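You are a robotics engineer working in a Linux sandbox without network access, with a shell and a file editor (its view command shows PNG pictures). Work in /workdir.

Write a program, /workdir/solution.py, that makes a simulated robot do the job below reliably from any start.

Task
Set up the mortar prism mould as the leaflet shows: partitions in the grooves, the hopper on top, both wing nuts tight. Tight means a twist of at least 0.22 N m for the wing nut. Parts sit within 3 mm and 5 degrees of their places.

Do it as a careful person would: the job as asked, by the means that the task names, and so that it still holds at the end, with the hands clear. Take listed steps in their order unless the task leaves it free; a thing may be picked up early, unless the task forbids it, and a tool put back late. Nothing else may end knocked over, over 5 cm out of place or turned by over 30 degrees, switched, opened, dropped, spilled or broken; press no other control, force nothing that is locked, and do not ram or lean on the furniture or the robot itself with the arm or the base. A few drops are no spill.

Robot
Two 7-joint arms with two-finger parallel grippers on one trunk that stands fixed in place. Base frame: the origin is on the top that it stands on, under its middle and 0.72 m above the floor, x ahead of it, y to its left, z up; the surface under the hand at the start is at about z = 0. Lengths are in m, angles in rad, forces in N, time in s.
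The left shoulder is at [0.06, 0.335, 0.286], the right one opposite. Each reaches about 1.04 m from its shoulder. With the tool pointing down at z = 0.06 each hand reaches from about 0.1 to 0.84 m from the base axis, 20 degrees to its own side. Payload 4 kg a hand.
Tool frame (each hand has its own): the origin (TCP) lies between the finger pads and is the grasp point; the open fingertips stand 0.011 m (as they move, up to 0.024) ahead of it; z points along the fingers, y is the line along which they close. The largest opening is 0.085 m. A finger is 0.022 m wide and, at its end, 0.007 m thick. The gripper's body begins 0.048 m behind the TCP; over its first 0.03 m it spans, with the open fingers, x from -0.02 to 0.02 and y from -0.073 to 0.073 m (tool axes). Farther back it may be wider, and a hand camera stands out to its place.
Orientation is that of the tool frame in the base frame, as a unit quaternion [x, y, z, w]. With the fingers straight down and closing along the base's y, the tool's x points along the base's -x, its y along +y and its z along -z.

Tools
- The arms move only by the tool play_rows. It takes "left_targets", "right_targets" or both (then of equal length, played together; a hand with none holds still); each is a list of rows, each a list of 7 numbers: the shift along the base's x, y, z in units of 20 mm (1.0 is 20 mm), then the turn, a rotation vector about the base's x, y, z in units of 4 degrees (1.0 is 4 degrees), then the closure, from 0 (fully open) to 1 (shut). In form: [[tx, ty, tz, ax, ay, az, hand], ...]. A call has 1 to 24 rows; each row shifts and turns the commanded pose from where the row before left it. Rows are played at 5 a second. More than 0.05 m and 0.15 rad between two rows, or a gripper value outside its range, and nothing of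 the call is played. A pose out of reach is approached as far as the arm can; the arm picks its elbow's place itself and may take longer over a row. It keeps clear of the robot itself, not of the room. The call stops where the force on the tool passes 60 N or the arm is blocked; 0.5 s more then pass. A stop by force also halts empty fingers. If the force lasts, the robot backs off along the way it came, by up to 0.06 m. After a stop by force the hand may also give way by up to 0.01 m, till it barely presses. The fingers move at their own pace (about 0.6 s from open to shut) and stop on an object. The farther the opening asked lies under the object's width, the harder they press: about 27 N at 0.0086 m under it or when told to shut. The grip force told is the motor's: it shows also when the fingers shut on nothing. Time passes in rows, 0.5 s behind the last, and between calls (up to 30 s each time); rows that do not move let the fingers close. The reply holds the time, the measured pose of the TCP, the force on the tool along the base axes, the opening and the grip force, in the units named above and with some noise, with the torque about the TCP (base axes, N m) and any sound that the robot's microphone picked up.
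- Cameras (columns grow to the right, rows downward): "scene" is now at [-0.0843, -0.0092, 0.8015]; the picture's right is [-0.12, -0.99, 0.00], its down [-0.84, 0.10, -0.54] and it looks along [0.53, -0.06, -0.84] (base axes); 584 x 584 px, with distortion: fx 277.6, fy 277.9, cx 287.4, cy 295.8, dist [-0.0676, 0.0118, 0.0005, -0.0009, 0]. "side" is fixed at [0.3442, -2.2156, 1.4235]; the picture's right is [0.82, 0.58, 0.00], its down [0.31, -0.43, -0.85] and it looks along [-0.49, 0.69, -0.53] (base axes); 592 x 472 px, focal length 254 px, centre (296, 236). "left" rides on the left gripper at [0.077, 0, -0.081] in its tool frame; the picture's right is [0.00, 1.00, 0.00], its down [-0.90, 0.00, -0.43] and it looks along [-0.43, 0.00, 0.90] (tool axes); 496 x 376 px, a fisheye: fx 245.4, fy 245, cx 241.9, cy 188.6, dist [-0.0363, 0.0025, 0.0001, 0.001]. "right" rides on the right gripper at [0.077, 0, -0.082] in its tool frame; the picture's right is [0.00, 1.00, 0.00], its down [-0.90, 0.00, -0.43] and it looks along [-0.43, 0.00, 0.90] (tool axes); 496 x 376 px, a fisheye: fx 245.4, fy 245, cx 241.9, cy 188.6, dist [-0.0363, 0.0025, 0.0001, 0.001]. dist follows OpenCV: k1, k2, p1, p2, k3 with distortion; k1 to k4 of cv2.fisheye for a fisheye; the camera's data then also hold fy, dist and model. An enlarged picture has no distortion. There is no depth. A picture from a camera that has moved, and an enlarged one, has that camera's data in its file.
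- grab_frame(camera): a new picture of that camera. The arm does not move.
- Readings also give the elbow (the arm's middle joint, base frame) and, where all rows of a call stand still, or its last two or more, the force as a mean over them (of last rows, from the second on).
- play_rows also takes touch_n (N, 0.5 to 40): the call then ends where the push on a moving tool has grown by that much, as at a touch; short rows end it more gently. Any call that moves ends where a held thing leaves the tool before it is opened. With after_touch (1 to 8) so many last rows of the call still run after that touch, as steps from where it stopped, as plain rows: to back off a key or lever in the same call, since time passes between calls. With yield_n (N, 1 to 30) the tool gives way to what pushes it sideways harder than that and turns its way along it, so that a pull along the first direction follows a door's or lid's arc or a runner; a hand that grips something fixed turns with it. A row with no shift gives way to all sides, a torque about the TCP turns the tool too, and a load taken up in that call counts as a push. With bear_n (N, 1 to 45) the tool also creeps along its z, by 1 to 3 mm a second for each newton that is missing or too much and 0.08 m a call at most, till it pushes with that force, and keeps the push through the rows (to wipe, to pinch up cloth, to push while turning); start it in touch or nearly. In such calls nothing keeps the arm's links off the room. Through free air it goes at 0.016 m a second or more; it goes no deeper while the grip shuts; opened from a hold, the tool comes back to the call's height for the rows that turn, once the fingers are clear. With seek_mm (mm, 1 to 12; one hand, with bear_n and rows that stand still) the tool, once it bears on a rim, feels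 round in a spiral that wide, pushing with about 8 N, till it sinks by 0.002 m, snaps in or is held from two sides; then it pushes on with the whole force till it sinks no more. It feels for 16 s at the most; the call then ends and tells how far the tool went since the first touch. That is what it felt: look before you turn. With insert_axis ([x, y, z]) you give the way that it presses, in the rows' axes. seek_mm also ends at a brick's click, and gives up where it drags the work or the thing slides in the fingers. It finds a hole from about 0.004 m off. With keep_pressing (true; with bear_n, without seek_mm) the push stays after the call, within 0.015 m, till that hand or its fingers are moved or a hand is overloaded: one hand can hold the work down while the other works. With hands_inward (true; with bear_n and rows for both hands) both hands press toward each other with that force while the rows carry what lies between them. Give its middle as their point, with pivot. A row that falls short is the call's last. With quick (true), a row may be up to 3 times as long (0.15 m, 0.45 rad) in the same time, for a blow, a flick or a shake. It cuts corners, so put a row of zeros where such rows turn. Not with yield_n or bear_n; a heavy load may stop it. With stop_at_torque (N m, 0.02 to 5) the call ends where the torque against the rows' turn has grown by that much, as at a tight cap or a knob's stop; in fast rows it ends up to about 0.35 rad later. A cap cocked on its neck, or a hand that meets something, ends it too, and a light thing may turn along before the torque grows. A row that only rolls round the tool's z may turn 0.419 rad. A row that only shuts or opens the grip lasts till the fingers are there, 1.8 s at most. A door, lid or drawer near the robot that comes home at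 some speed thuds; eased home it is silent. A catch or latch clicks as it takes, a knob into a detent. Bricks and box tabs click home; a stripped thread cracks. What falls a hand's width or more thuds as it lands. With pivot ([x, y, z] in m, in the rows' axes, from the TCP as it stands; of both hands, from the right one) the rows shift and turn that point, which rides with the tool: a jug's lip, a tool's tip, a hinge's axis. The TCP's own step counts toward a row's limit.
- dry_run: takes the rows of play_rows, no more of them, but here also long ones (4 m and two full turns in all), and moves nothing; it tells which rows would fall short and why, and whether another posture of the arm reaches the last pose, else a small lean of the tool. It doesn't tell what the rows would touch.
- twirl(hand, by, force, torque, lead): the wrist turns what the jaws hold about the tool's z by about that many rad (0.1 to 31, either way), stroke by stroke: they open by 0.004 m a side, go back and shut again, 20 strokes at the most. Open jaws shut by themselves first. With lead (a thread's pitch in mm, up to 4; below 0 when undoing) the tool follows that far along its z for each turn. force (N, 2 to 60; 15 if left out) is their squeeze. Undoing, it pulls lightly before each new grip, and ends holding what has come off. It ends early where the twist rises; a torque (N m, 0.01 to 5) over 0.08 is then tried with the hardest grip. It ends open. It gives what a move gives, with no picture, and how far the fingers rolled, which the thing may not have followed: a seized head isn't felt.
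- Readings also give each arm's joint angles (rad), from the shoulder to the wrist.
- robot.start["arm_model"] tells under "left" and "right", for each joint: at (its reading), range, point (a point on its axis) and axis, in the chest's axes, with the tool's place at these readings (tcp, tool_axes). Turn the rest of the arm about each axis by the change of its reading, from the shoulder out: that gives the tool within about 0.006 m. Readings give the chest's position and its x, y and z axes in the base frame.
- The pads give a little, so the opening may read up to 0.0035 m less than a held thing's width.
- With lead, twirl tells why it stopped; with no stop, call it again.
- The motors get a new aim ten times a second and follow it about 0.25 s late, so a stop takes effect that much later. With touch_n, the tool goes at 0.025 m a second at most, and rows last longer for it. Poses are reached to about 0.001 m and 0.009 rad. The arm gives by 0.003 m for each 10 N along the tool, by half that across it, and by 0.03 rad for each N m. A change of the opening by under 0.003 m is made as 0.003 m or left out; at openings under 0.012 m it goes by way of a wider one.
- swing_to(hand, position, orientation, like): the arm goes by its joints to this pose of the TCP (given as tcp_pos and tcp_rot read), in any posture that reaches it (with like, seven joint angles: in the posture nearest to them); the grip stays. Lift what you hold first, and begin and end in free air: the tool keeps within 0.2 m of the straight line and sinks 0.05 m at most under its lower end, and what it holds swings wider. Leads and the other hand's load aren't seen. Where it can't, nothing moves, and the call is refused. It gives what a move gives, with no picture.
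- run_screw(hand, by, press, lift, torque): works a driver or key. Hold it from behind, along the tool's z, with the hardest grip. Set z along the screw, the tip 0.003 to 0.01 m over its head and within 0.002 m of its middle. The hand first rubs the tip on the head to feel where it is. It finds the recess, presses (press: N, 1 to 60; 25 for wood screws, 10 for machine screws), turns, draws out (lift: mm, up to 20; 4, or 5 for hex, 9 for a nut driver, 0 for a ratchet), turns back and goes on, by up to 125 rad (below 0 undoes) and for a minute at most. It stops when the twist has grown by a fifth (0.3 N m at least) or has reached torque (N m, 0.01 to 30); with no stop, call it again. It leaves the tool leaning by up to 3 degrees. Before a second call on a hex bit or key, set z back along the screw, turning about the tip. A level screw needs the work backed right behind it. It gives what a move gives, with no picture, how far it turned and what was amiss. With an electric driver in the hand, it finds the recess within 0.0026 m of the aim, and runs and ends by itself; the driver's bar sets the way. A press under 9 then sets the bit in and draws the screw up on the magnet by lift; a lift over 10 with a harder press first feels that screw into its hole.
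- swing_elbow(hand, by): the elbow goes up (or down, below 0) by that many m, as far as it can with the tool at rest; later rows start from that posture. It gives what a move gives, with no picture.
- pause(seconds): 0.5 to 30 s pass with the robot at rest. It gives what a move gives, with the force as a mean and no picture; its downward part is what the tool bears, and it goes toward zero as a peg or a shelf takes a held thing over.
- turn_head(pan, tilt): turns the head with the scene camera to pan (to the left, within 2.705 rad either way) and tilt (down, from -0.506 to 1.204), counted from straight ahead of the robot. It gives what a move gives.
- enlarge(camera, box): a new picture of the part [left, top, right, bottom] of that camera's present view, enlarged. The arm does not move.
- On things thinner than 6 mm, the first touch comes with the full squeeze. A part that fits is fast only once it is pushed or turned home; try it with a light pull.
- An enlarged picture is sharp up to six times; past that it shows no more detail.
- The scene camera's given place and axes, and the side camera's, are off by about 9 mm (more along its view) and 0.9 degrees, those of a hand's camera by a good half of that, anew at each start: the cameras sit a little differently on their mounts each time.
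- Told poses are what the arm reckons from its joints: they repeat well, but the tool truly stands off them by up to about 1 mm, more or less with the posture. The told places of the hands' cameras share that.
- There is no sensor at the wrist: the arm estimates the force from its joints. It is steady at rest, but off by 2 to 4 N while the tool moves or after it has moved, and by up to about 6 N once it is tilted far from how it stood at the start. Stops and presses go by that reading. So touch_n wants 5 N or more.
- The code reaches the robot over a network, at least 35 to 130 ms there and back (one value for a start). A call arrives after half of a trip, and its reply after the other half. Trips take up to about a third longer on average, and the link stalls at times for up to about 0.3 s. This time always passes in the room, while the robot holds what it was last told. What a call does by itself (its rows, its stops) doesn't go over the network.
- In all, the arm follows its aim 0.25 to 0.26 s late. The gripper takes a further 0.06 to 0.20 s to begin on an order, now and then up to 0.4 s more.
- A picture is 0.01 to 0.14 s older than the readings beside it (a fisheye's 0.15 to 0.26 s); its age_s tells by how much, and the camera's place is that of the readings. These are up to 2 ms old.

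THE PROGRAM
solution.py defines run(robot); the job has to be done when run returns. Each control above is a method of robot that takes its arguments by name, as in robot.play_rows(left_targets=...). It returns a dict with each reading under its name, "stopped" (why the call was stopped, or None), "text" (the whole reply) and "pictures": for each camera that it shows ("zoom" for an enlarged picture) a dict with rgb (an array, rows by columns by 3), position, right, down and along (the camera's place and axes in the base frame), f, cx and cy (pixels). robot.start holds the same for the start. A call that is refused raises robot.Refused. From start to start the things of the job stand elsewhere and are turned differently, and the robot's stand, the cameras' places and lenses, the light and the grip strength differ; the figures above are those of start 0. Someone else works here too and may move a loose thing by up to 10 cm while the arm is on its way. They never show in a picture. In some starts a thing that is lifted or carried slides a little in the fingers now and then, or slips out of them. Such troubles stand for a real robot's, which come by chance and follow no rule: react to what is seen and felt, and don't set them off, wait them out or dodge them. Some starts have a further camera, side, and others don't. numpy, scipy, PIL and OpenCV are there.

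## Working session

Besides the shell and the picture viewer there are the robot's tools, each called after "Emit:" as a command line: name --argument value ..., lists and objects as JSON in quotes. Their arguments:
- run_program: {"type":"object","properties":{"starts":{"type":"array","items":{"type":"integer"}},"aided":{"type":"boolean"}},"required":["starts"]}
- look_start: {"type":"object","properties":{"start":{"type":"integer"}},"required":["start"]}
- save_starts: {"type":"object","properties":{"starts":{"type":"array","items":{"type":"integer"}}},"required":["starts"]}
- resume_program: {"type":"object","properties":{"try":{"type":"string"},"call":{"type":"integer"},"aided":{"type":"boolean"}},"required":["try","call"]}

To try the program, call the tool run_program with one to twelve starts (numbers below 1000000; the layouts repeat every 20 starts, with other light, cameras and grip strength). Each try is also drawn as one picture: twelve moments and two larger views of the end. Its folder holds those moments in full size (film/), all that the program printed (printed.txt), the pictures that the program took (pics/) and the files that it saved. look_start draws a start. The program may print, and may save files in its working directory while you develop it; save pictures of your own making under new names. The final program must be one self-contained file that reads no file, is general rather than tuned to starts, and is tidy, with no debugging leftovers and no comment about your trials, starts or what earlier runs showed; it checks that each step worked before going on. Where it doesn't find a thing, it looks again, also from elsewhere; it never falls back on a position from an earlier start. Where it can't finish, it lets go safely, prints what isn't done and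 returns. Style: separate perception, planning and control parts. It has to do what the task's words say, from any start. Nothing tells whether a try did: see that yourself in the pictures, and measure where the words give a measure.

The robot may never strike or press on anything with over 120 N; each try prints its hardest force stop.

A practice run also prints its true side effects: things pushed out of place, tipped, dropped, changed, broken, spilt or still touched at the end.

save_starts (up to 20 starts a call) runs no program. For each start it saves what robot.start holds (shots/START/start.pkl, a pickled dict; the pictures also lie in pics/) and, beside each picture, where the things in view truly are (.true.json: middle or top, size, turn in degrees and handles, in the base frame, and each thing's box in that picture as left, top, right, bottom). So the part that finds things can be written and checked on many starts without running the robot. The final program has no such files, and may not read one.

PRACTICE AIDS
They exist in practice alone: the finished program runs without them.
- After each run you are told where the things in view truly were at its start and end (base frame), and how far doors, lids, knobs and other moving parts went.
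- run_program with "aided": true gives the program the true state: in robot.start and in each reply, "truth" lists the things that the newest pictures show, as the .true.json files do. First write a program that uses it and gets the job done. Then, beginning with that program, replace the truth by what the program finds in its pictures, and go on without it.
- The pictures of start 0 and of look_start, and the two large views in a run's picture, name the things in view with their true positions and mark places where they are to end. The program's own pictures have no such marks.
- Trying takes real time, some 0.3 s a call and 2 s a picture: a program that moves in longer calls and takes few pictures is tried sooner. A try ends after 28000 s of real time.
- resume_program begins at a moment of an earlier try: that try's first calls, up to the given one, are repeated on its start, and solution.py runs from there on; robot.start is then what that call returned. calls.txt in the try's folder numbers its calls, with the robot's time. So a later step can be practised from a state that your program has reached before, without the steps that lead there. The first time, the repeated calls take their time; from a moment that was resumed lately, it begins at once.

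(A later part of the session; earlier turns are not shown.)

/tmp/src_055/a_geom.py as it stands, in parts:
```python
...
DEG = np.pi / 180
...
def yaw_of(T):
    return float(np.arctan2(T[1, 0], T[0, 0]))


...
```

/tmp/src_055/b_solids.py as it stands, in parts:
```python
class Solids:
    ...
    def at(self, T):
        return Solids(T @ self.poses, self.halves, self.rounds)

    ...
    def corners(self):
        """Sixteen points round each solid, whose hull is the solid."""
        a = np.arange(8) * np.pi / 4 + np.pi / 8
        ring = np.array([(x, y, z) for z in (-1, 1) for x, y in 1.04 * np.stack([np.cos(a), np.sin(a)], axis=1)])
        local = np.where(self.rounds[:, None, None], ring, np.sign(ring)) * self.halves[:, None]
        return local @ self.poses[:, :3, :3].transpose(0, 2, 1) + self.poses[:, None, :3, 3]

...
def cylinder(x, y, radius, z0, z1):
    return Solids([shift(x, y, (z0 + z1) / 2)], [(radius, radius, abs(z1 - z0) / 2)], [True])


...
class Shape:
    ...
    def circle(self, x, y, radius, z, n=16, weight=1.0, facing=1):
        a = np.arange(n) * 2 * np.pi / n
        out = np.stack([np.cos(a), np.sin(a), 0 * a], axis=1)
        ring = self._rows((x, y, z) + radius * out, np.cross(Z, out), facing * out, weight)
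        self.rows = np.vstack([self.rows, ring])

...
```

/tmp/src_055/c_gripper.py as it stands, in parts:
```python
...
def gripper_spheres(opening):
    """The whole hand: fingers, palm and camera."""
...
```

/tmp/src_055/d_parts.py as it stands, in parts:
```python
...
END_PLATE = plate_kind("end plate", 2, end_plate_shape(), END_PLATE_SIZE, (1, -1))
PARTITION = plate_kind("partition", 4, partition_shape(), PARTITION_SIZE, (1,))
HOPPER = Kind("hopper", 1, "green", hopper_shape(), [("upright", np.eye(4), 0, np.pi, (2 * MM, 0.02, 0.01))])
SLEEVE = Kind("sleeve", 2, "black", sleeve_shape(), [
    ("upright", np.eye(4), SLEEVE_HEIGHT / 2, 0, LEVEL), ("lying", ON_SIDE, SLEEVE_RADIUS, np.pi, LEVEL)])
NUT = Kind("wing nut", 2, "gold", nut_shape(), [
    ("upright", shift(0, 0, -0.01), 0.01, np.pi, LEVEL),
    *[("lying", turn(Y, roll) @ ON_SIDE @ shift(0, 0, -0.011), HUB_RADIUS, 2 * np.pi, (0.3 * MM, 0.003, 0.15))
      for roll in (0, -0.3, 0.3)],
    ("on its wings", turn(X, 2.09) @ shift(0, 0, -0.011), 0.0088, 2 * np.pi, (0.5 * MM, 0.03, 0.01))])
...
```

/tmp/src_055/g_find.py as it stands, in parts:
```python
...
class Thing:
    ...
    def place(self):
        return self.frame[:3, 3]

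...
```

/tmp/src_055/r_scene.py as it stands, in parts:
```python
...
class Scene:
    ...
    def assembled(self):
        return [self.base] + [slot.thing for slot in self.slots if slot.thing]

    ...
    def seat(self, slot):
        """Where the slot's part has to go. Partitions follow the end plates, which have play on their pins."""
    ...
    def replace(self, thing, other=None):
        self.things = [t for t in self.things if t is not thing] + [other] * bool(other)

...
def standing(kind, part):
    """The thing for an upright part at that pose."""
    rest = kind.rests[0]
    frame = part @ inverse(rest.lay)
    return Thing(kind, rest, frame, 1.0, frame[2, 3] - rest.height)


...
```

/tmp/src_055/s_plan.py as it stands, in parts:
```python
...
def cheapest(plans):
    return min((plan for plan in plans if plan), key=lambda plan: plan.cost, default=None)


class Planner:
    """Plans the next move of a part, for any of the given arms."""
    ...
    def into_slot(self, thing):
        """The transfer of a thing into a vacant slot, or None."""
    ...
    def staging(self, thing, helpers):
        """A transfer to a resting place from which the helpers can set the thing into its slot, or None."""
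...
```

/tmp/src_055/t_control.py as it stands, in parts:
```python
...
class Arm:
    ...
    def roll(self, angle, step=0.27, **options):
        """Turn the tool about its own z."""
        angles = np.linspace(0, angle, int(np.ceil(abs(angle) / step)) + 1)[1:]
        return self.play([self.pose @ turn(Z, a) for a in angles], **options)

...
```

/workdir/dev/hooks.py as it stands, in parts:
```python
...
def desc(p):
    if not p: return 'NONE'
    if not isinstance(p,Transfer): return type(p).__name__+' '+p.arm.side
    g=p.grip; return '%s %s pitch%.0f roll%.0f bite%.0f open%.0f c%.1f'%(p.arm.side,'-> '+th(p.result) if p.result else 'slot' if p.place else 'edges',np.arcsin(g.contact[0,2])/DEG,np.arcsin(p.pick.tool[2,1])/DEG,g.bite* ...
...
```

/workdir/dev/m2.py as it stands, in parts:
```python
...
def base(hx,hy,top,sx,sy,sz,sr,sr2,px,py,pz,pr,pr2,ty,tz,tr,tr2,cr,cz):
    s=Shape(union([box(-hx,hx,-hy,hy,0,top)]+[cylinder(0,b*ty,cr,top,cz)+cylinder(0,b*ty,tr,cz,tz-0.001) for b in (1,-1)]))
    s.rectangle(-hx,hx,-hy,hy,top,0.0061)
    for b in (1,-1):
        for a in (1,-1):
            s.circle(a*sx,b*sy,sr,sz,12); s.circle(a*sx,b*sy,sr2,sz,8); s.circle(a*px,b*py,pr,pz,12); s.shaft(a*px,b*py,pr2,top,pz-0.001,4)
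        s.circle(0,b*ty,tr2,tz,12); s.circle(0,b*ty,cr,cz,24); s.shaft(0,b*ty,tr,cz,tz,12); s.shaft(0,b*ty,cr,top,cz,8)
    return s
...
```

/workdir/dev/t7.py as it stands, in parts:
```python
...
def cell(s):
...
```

```bash
cd /workdir/dev; export OMP_NUM_THREADS=1; grep -h "seated? partition" /workdir/runs/05[3-5]*/log.txt | awk '{print $6}' | sort -n | uniq -c | awk '{printf "%s:%s ", $2,$1}'; echo; grep -h "seated? hopper" /workdir/runs/05[0-5]*/log.txt | awk '{print $6}' | sort -n | uniq -c | awk '{printf "%s:%s ", $2,$1}'; echo; grep -h "seated? wing" /workdir/runs/05[0-5]*/log.txt | awk '{print $7}' | sort -n | uniq -c | awk '{printf "%s:%s ", $2,$1}'; echo; rm -f /tmp/scene*.pkl; (timeout 560 python3 t7.py 0 1 2 3 4 5 6 7 8 9 > /tmp/a.txt 2>&1 & timeout 560 python3 t7.py 10 11 12 13 14 15 16 17 18 19 > /tmp/b.txt 2>&1; wait); cat /tmp/a.txt /tmp/b.txt
```

```text
0.08:1 0.12:2 0.13:3 0.15:2 0.17:4 0.19:2 0.2:2 0.21:2 0.22:1 0.24:1 0.25:2 0.26:5 0.27:4 0.28:1 0.29:1 0.3:3 0.31:3 0.32:1 0.33:1 0.34:2 0.35:1 0.36:2 0.84:1 0.86:1 0.92:1 0.95:1 0.97:3 0.98:9 0.99:23 1.0:40 
0.32:2 0.33:1 0.34:1 0.36:1 0.41:2 0.93:1 0.94:2 0.95:1 0.96:2 0.97:4 0.98:7 0.99:2 
0.25:1 0.28:2 0.29:3 0.3:1 0.31:2 0.32:2 0.33:4 0.34:3 0.35:1 0.36:4 0.37:2 0.38:3 0.39:2 0.4:2 0.41:4 0.42:1 0.43:2 0.44:1 0.45:2 0.46:3 0.47:3 0.48:1 0.64:1 0.89:4 0.9:4 0.91:11 0.92:9 0.93:12 0.94:14 0.95:11 0.96:8 0.97:12 0.98:2 
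0 8s eL p35|eR p-35|pL|pL|pL|pL|hR|sR|sR|st(0.37,-0.33)wR|wR|st(0.45,-0.31)wR|wR
1 16s eR p-35|eR p35 c3.9|pL r4|pL p-12|pL p25|pL p-25 r-29 c4.3|hR|sL|sR|st(0.43,-0.29)wR p-10 x|wR|st(0.50,0.36)wL|wL
2 9s eR p-35|eL p-35 r-5 c3.6|pL r8|pL|pL|pL r-15|hR|sR|sR b|st(0.48,-0.29)wR p-25 r8 x c4.3|wR|st(0.48,0.26)wL p10 x|wL
3 26s early st(0.20,-0.33)wR r16|eR p-35 r9 c4.6|eL p-25 r31 b c7.1|pL|pL p-12|pL|pL p12 r11 c3.5|hR|sR|sL|wL|st(0.29,-0.33)wR|wL
4 8s eR p-35|eL p-35 c3.6|pL|pL|pL|pL p-12 r-12|hR|sR|sR|st(0.48,-0.31)wR|wR|st(0.48,-0.31)wR p10 r16 x c4.9|wR
5 11s eR p-35|eR p-35 c3.6|pL|pL p-12|pL|pL p-25|hR|sR|sR p12|st(0.37,-0.33)wR|wR|st(0.48,-0.29)wR p-10 x|wR
6 16s eR p-35 b c6.0|eL p-25 c5.7|pL|pL p-12|pL r-10|pL p-25 r-11|hR p-12|sR|sL|st(0.41,-0.27)wR p-25 r8 x c4.6|wR|st(0.41,-0.27)wR p25 r-8 x|wR
7 14s eR p-35|eL p-35 b c7.0|pL r7|pL|pL p-12|pL p-12 r8|hR|sR p-12 b|sL p-12 b c3.7|st(0.52,-0.33)wR r8|wR|st(0.50,-0.23)wR p25 x c3.9|wR
8 7s eR p-35|eL p-35 r-5 c3.6|pL|pL r10|pL|pL p-12|hR|sR|sL|st(0.48,-0.29)wR p25 x c3.7|wR|st(0.52,0.26)wL|wL
Traceback (most recent call last):
  File "/workdir/dev/t7.py", line 23, in <module>
    sc,arms=cell(s); P=Planner(sc,arms); out=[]; t0=time.time()
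            ~~~~^^^
  File "/workdir/dev/t7.py", line 11, in cell
    pickle.dump((sc.room.__dict__,[(PARTS.index(t.kind),t.kind.rests.index(t.rest),t.frame,t.score,t.ground) for t in th],sp),open(f,'wb'))
                                                        ~~~~~~~~~~~~~~~~~~^^^^^^^^
ValueError: <dv.Rest object at 0x7f729dceefd0> is not in list
10 11s eR p-35|eL p-35 c3.6|pL|pL|pL r5|pL p-25 r-29 c4.4|hR p-12|sL|sR|st(0.50,-0.29)wR p-10 x|wR|st(0.43,-0.31)wR p10 r-8 x|wR
11 9s eL p-35|st(0.33,0.11)eL p-12|eR p-35 c4.2|pL|pL|pL|pL r-28 b c6.9|hL|sL|sR|st(0.39,-0.12)wR p-10 x|wR|st(0.45,-0.12)wR|wL
12 7s eL p-35|eL p-25 c5.6|pL|pL|pL r7|pL r-19|hR p-12|sL|sR|st(0.41,-0.21)wR|wR|st(0.50,-0.21)wR p25 x|wL
13 7s eR p-35|eL p-35 c3.7|pL|pL|pL|pL p-12|hR|sR|sR|st(0.31,-0.31)wR|wL|st(0.31,-0.31)wR r-8|wL
14 13s eL p-35|eL p-25 c5.6|pL|pL|pL r-20|pR p35 b c4.8|hR p-12|sR|sL|st(0.43,-0.23)wR|wR|st(0.52,0.34)wL p-10 x|wL
15 9s eL p-35 c3.6|eR p-35 c4.4|pL|pR|pL p-12|pL r-11|hR p-12|sR|sL|st(0.45,-0.31)wR|wR|st(0.48,0.32)wL p-25 r-8 x c4.6|wL
16 11s eR p-35|eL p-35 r35 c5.6|pL|pL|pL|pL r8|hR p-12|sR|sL|st(0.43,-0.33)wR p25 x c4.1|wR|st(0.48,-0.31)wR r16|wR
17 11s eL p-35|eL p-35|pL|pL p-12|pL|pL p-12|hR|sR|sL|st(0.39,-0.27)wL p10 x c3.9|wR|st(0.18,0.13)wL p-25 r-7 x c4.2|wR
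18 9s eL p-35|st(0.33,0.11)eL|eR p-35 c4.2|pL|pL|pL p35|NONE partition|hR p-12|sL|sL|st(0.45,-0.10)wL p10 x c3.7|wR|st(0.52,0.44)wL p10 x|wL
19 8s eL p-35|eL p35|pL|pL|pL|pL p-12|hR|sL|sL|wR|st(0.45,-0.12)wR|wL
```

```bash
cd /workdir/dev; python3 - <<'E'
import glob,re,os
for f in sorted(glob.glob('/workdir/runs/0[45]*/log.txt')):
    L=open(f).read().split('\n')
    for i,l in enumerate(L):
        m=re.search(r'PLAN (\w+) (.*) pitch(-?\d+) roll(-?\d+) bite(\d+) open(\d+) c([\d.]+)',l)
        if m and abs(int(m.group(4)))>=14:
            see=[x for x in L[max(0,i-4):i] if ' see ' in x]
            nxt=[]
            for x in L[i+1:i+40]:
                if '----' in x: break
                if 'SETBACK' in x: nxt.append(x.split('SETBACK')[1][:60]); break
                if ' held ' in x and not nxt: nxt.append(re.sub(r'\s+',' ',x.split('held')[1])[:42])
            print(f[14:26],' '.join(see[-1].split()[4:7])[:18] if see else '',m.group(2)[:5],'p',m.group(3),'r',m.group(4),'b',m.group(5),'o',m.group(6),'|',*nxt)
E
```

```text
040_start10/ partition upright  slot p -25 r -26 b 20 o 34 |  Lost('the jaws did not close on the sleeve as planned')
040_start12/ end plate flat -> en p -12 r 46 b 20 o 34 |  Lost('the jaws did not close on the end plate as planned')
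040_start12/ end plate flat -> en p -12 r 46 b 20 o 34 |  Lost('the jaws did not close on the end plate as planned')
040_start12/ end plate flat -> en p -12 r 46 b 20 o 40 |  Lost('the jaws did not close on the end plate as planned')
040_start13/ partition flat (0. -> pa p 25 r -48 b 14 o 33 |  Lost('the jaws did not close on the partition as planned')
040_start13/ partition flat (0. -> pa p 25 r -49 b 14 o 33 |  Lost('the jaws did not close on the partition as planned')
040_start14/ partition upright  slot p 0 r -18 b 20 o 32 |
040_start16/ end plate upright slot p -35 r 34 b 20 o 39 |
040_start17/ wing nut lying -> wi p 0 r -16 b 4 o 30 |
040_start2/l partition upright  slot p -12 r -18 b 20 o 29 |  [ 1.1 -1. 0.1 0.3 -0. 0.2] 0.58 327
040_start3/l partition upright  slot p 12 r 17 b 20 o 32 |  Lost('the sleeve is not where it was seen')
040_start3/l wing nut lying -> wi p 0 r 16 b 4 o 30 |  Setback('the right arm finds no clear way')
050_start3/l wing nut lying -> wi p 0 r 16 b 4 o 30 |  [ 0.5 -0.2 0.4 -0.5 4.7 -6.5] 0.77 114
054_start1/l partition upright  slot p -25 r -26 b 20 o 34 |  [-0.5 -0.2 1.3 -0.1 -0. 1.6] 0.54 226  Setback('the partition does not go in')
054_start10/ partition upright  slot p -25 r -26 b 20 o 34 |  [ 0.2 0.7 -3.5 0.3 0. 0.4] 0.66 216  Setback('the partition does not go in')
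054_start11/ partition upright  slot p 0 r -33 b 14 o 23 |  [ 0.6 -0.1 -10. -1.2 -0. 0.4] 0.91 266  Setback('the partition does not go in')
054_start15/ partition upright  slot p 0 r -17 b 20 o 29 |  [-1.1 1.3 -0.1 0.5 0. -0.4] 0.96 174
054_start3/l wing nut lying -> wi p 0 r 16 b 4 o 30 |  [ 1. -0.4 0.6 -0.3 3.7 -6.3] 0.77 116
054_start4/l wing nut lying -> wi p 0 r 16 b 4 o 30 |  [ 0.1 0.5 0.5 -0.1 2.9 -3.9] 0.77 101
054_start4/l partition askew (0 -> pa p -12 r -15 b 20 o 26 |  [ 1.4 -0.5 1.4 0.4 -0. 0.1] 0.43 238
055_start101 partition upright  slot p -25 r -26 b 20 o 34 |  [-1.3 0.1 0.1 -0.1 0.1 0.8] 0.6 233  Setback('the partition does not go in')
055_start102 end plate askew edges p 0 r 22 b 12 o 56 |  Jammed('the jaws do not get round the end plate')
055_start103 wing nut lying -> wi p 10 r 16 b 4 o 30 |  Lost('the jaws do not close on the wing nut as planned')
055_start103 wing nut lying -> wi p -10 r 16 b 4 o 30 |  [ 1.7 2.1 0.5 0.4 3.1 -8.3] 0.78 93
055_start103 end plate upright slot p -25 r 34 b 20 o 39 |  thing left the tool; the commanded pose i  Lost('the jaws do not close on the end plate as planned')
055_start104 partition upright  slot p -12 r -17 b 20 o 32 |  [ 1.2 -0.6 0.2 0.8 0. 0.7] 0.66 219
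055_start104 wing nut lying -> wi p 10 r 15 b 4 o 21 |  thing left the tool; the commanded pose i  Lost('the jaws do not close on the wing nut as planned')
055_start104 wing nut on -> wi p 0 r 23 b 4 o 29 |  [ 1.1 -1.6 0.5 0.2 -2.9 1.9] 0.91 101
055_start109 hopper askew (0.27 slot p 0 r -14 b 18 o 72 |  [ 0. 0. 0.1 0.3 -0.1 0. ] 0.96 341
055_start112 partition askew (0 -> pa p 0 r -18 b 20 o 26 |  [-1.2 0.6 -1. -0. 0. 0.2] 0.78 160
055_start113 hopper askew (0.38 slot p 0 r -18 b 18 o 72 |  [-0.9 -0.2 -0.1 0.2 -0.1 0. ] 0.9 371
055_start114 partition askew (0 -> pa p 0 r -20 b 20 o 26 |  [-0.6 0.6 -1.2 -0.3 0. 0.3] 0.77 183
055_start114 partition askew (0 edges p 0 r -28 b 4 o 56 |  Lost('the jaws do not close on the partition as planned')
055_start114 partition askew (0 -> pa p -12 r 50 b 20 o 26 |  Lost('the jaws do not close on the partition as planned')
055_start116 end plate upright slot p -35 r 34 b 20 o 39 |  [-1.2 0.8 -2.5 -0.4 -0.4 -0.3] 0.98 196
055_start116 wing nut lying -> wi p 0 r 16 b 4 o 30 |  Lost('the jaws do not close on the wing nut as planned')
055_start116 wing nut lying -> wi p 0 r -16 b 4 o 24 |  thing left the tool; the commanded pose i  Lost('the jaws do not close on the wing nut as planned')
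055_start119 partition askew (0 -> pa p -25 r -14 b 20 o 26 |  [-1. 1.1 -1.5 0.2 0.1 -0.1] 0.65 220
```

```bash
cd /workdir/dev; export OMP_NUM_THREADS=1; cat > top.py <<'E'
from t7 import *
def top(sc,x0=0.05,x1=.7,y0=-.5,y1=.65,k=620,extra=()):
    im=np.full((int((x1-x0)*k),int((y1-y0)*k),3),255,np.uint8)
    def px(p): return np.stack([(y1-p[...,1])*k,(x1-p[...,0])*k],-1)
    def put(sol,col):
        for c in sol.corners(): cv2.fillConvexPoly(im,cv2.convexHull((np.clip(px(c),-3000,3000)*8).astype(np.int32)),col,shift=3)
    put(sc.room,(200,200,200)); put(sc.base.solids,(255,170,170))
    cols={END_PLATE:(0,0,200),PARTITION:(0,150,200),HOPPER:(0,170,0),SLEEVE:(0,0,0),NUT:(220,170,0)}
    for t in sc.assembled()[1:]+sc.things: put(t.solids,cols[t.kind])
    for y in(-.335,.335): put(cylinder(.06,y,.05,0,1),(90,90,90))
    for sp in extra:
        for c,r in zip(px(sp.centres),sp.radii): cv2.circle(im,tuple(c.astype(int)),max(int(r*k),1),(255,0,255),1)
    return im
E
python3 - <<'E'
from top import *
ims=[top(cell(s)[0],.05,.6,.1,.65,700) for s in (1,3,10,11,16,6,7,14)]
cv2.imwrite('/workdir/pics/a.png',np.vstack([np.hstack(ims[:4]),np.hstack(ims[4:])])[...,::-1])
E
```

```text
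(no output)
```

View /workdir/pics/a.png

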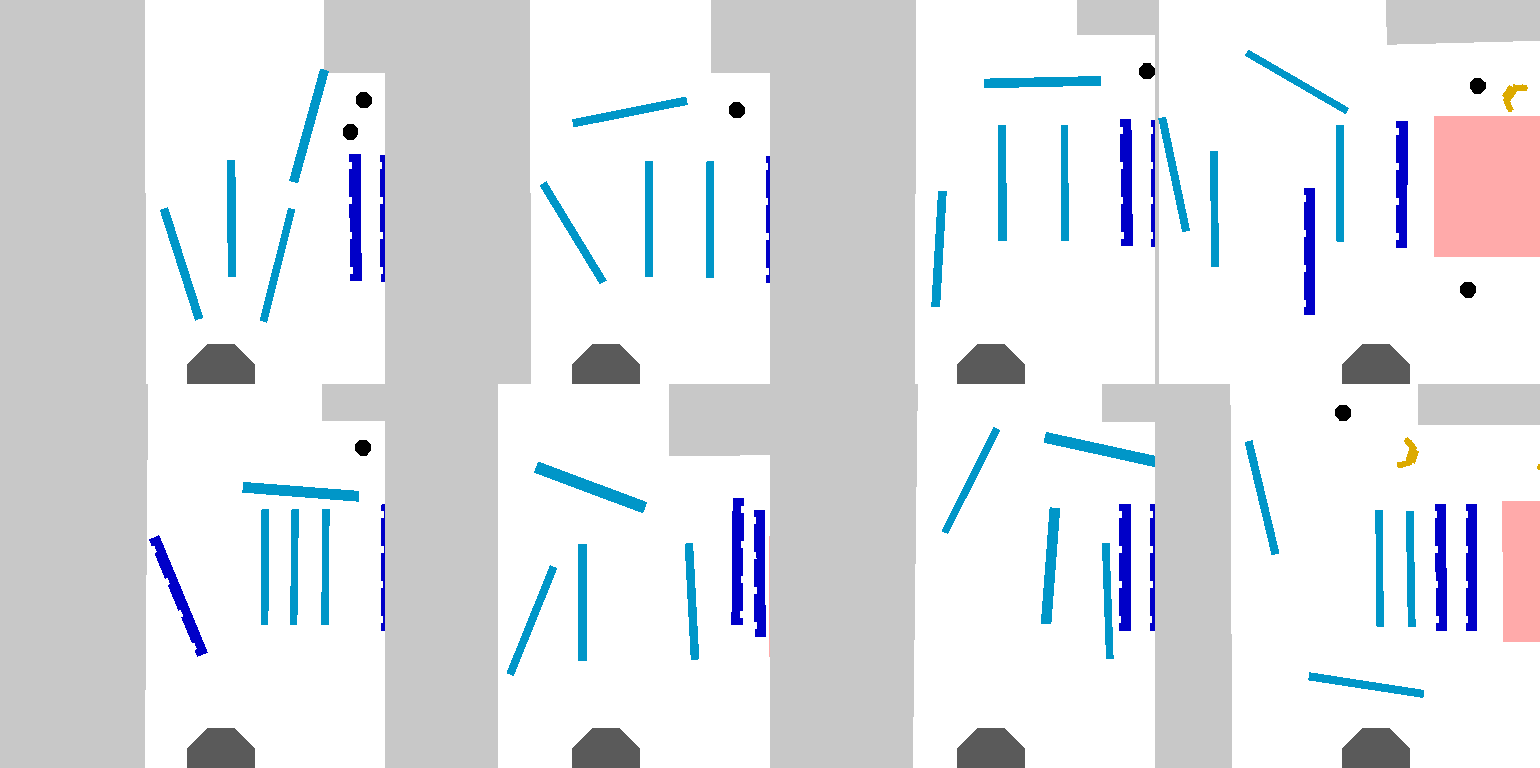

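```bash
cd /workdir/dev; export OMP_NUM_THREADS=1; python3 - <<'E'
from top import *
sc,arms=cell(3); P=Planner(sc,arms)
print([ (t.kind.name,t.place.round(3),round(yaw_of(t.frame)/DEG)) for t in sc.things if t.kind is END_PLATE], sc.base.place)
cand=[t for t in sc.things if t.kind is END_PLATE]
p=cheapest(P.into_slot(t) for t in cand); print(desc(p),p.thing.place,p.slot.seat[:3,3])
ims=[top(sc,.05,.65,-.45,.45,700,[gripper_spheres(p.pick.opening).at(p.pick.tool)])]
sc.replace(p.thing); p.slot.thing=standing(END_PLATE,sc.seat(p.slot))
t=[t for t in sc.things if t.kind is END_PLATE][0]
p=P.into_slot(t); print(desc(p))
ims+=[top(sc,.05,.65,-.45,.45,700,[gripper_spheres(p.pick.opening).at(p.pick.tool)])]
q=P.staging(t,arms); print(q and desc(q), q and q.cost)
cv2.imwrite('/workdir/pics/a.png',np.hstack(ims)[...,::-1])
E
```

```text
[('end plate', array([0.288, 0.098, 0.022]), 0), ('end plate', array([0.241, 0.063, 0.02 ]), -3)] [ 0.2827 -0.091  -0.    ]
eR p-35 r9 c4.6 [0.2876 0.0984 0.0222] [ 0.    -0.087  0.032]
eL p-25 r31 b c7.1
st(0.28,-0.09)eR r5 1.9376921628097428
```

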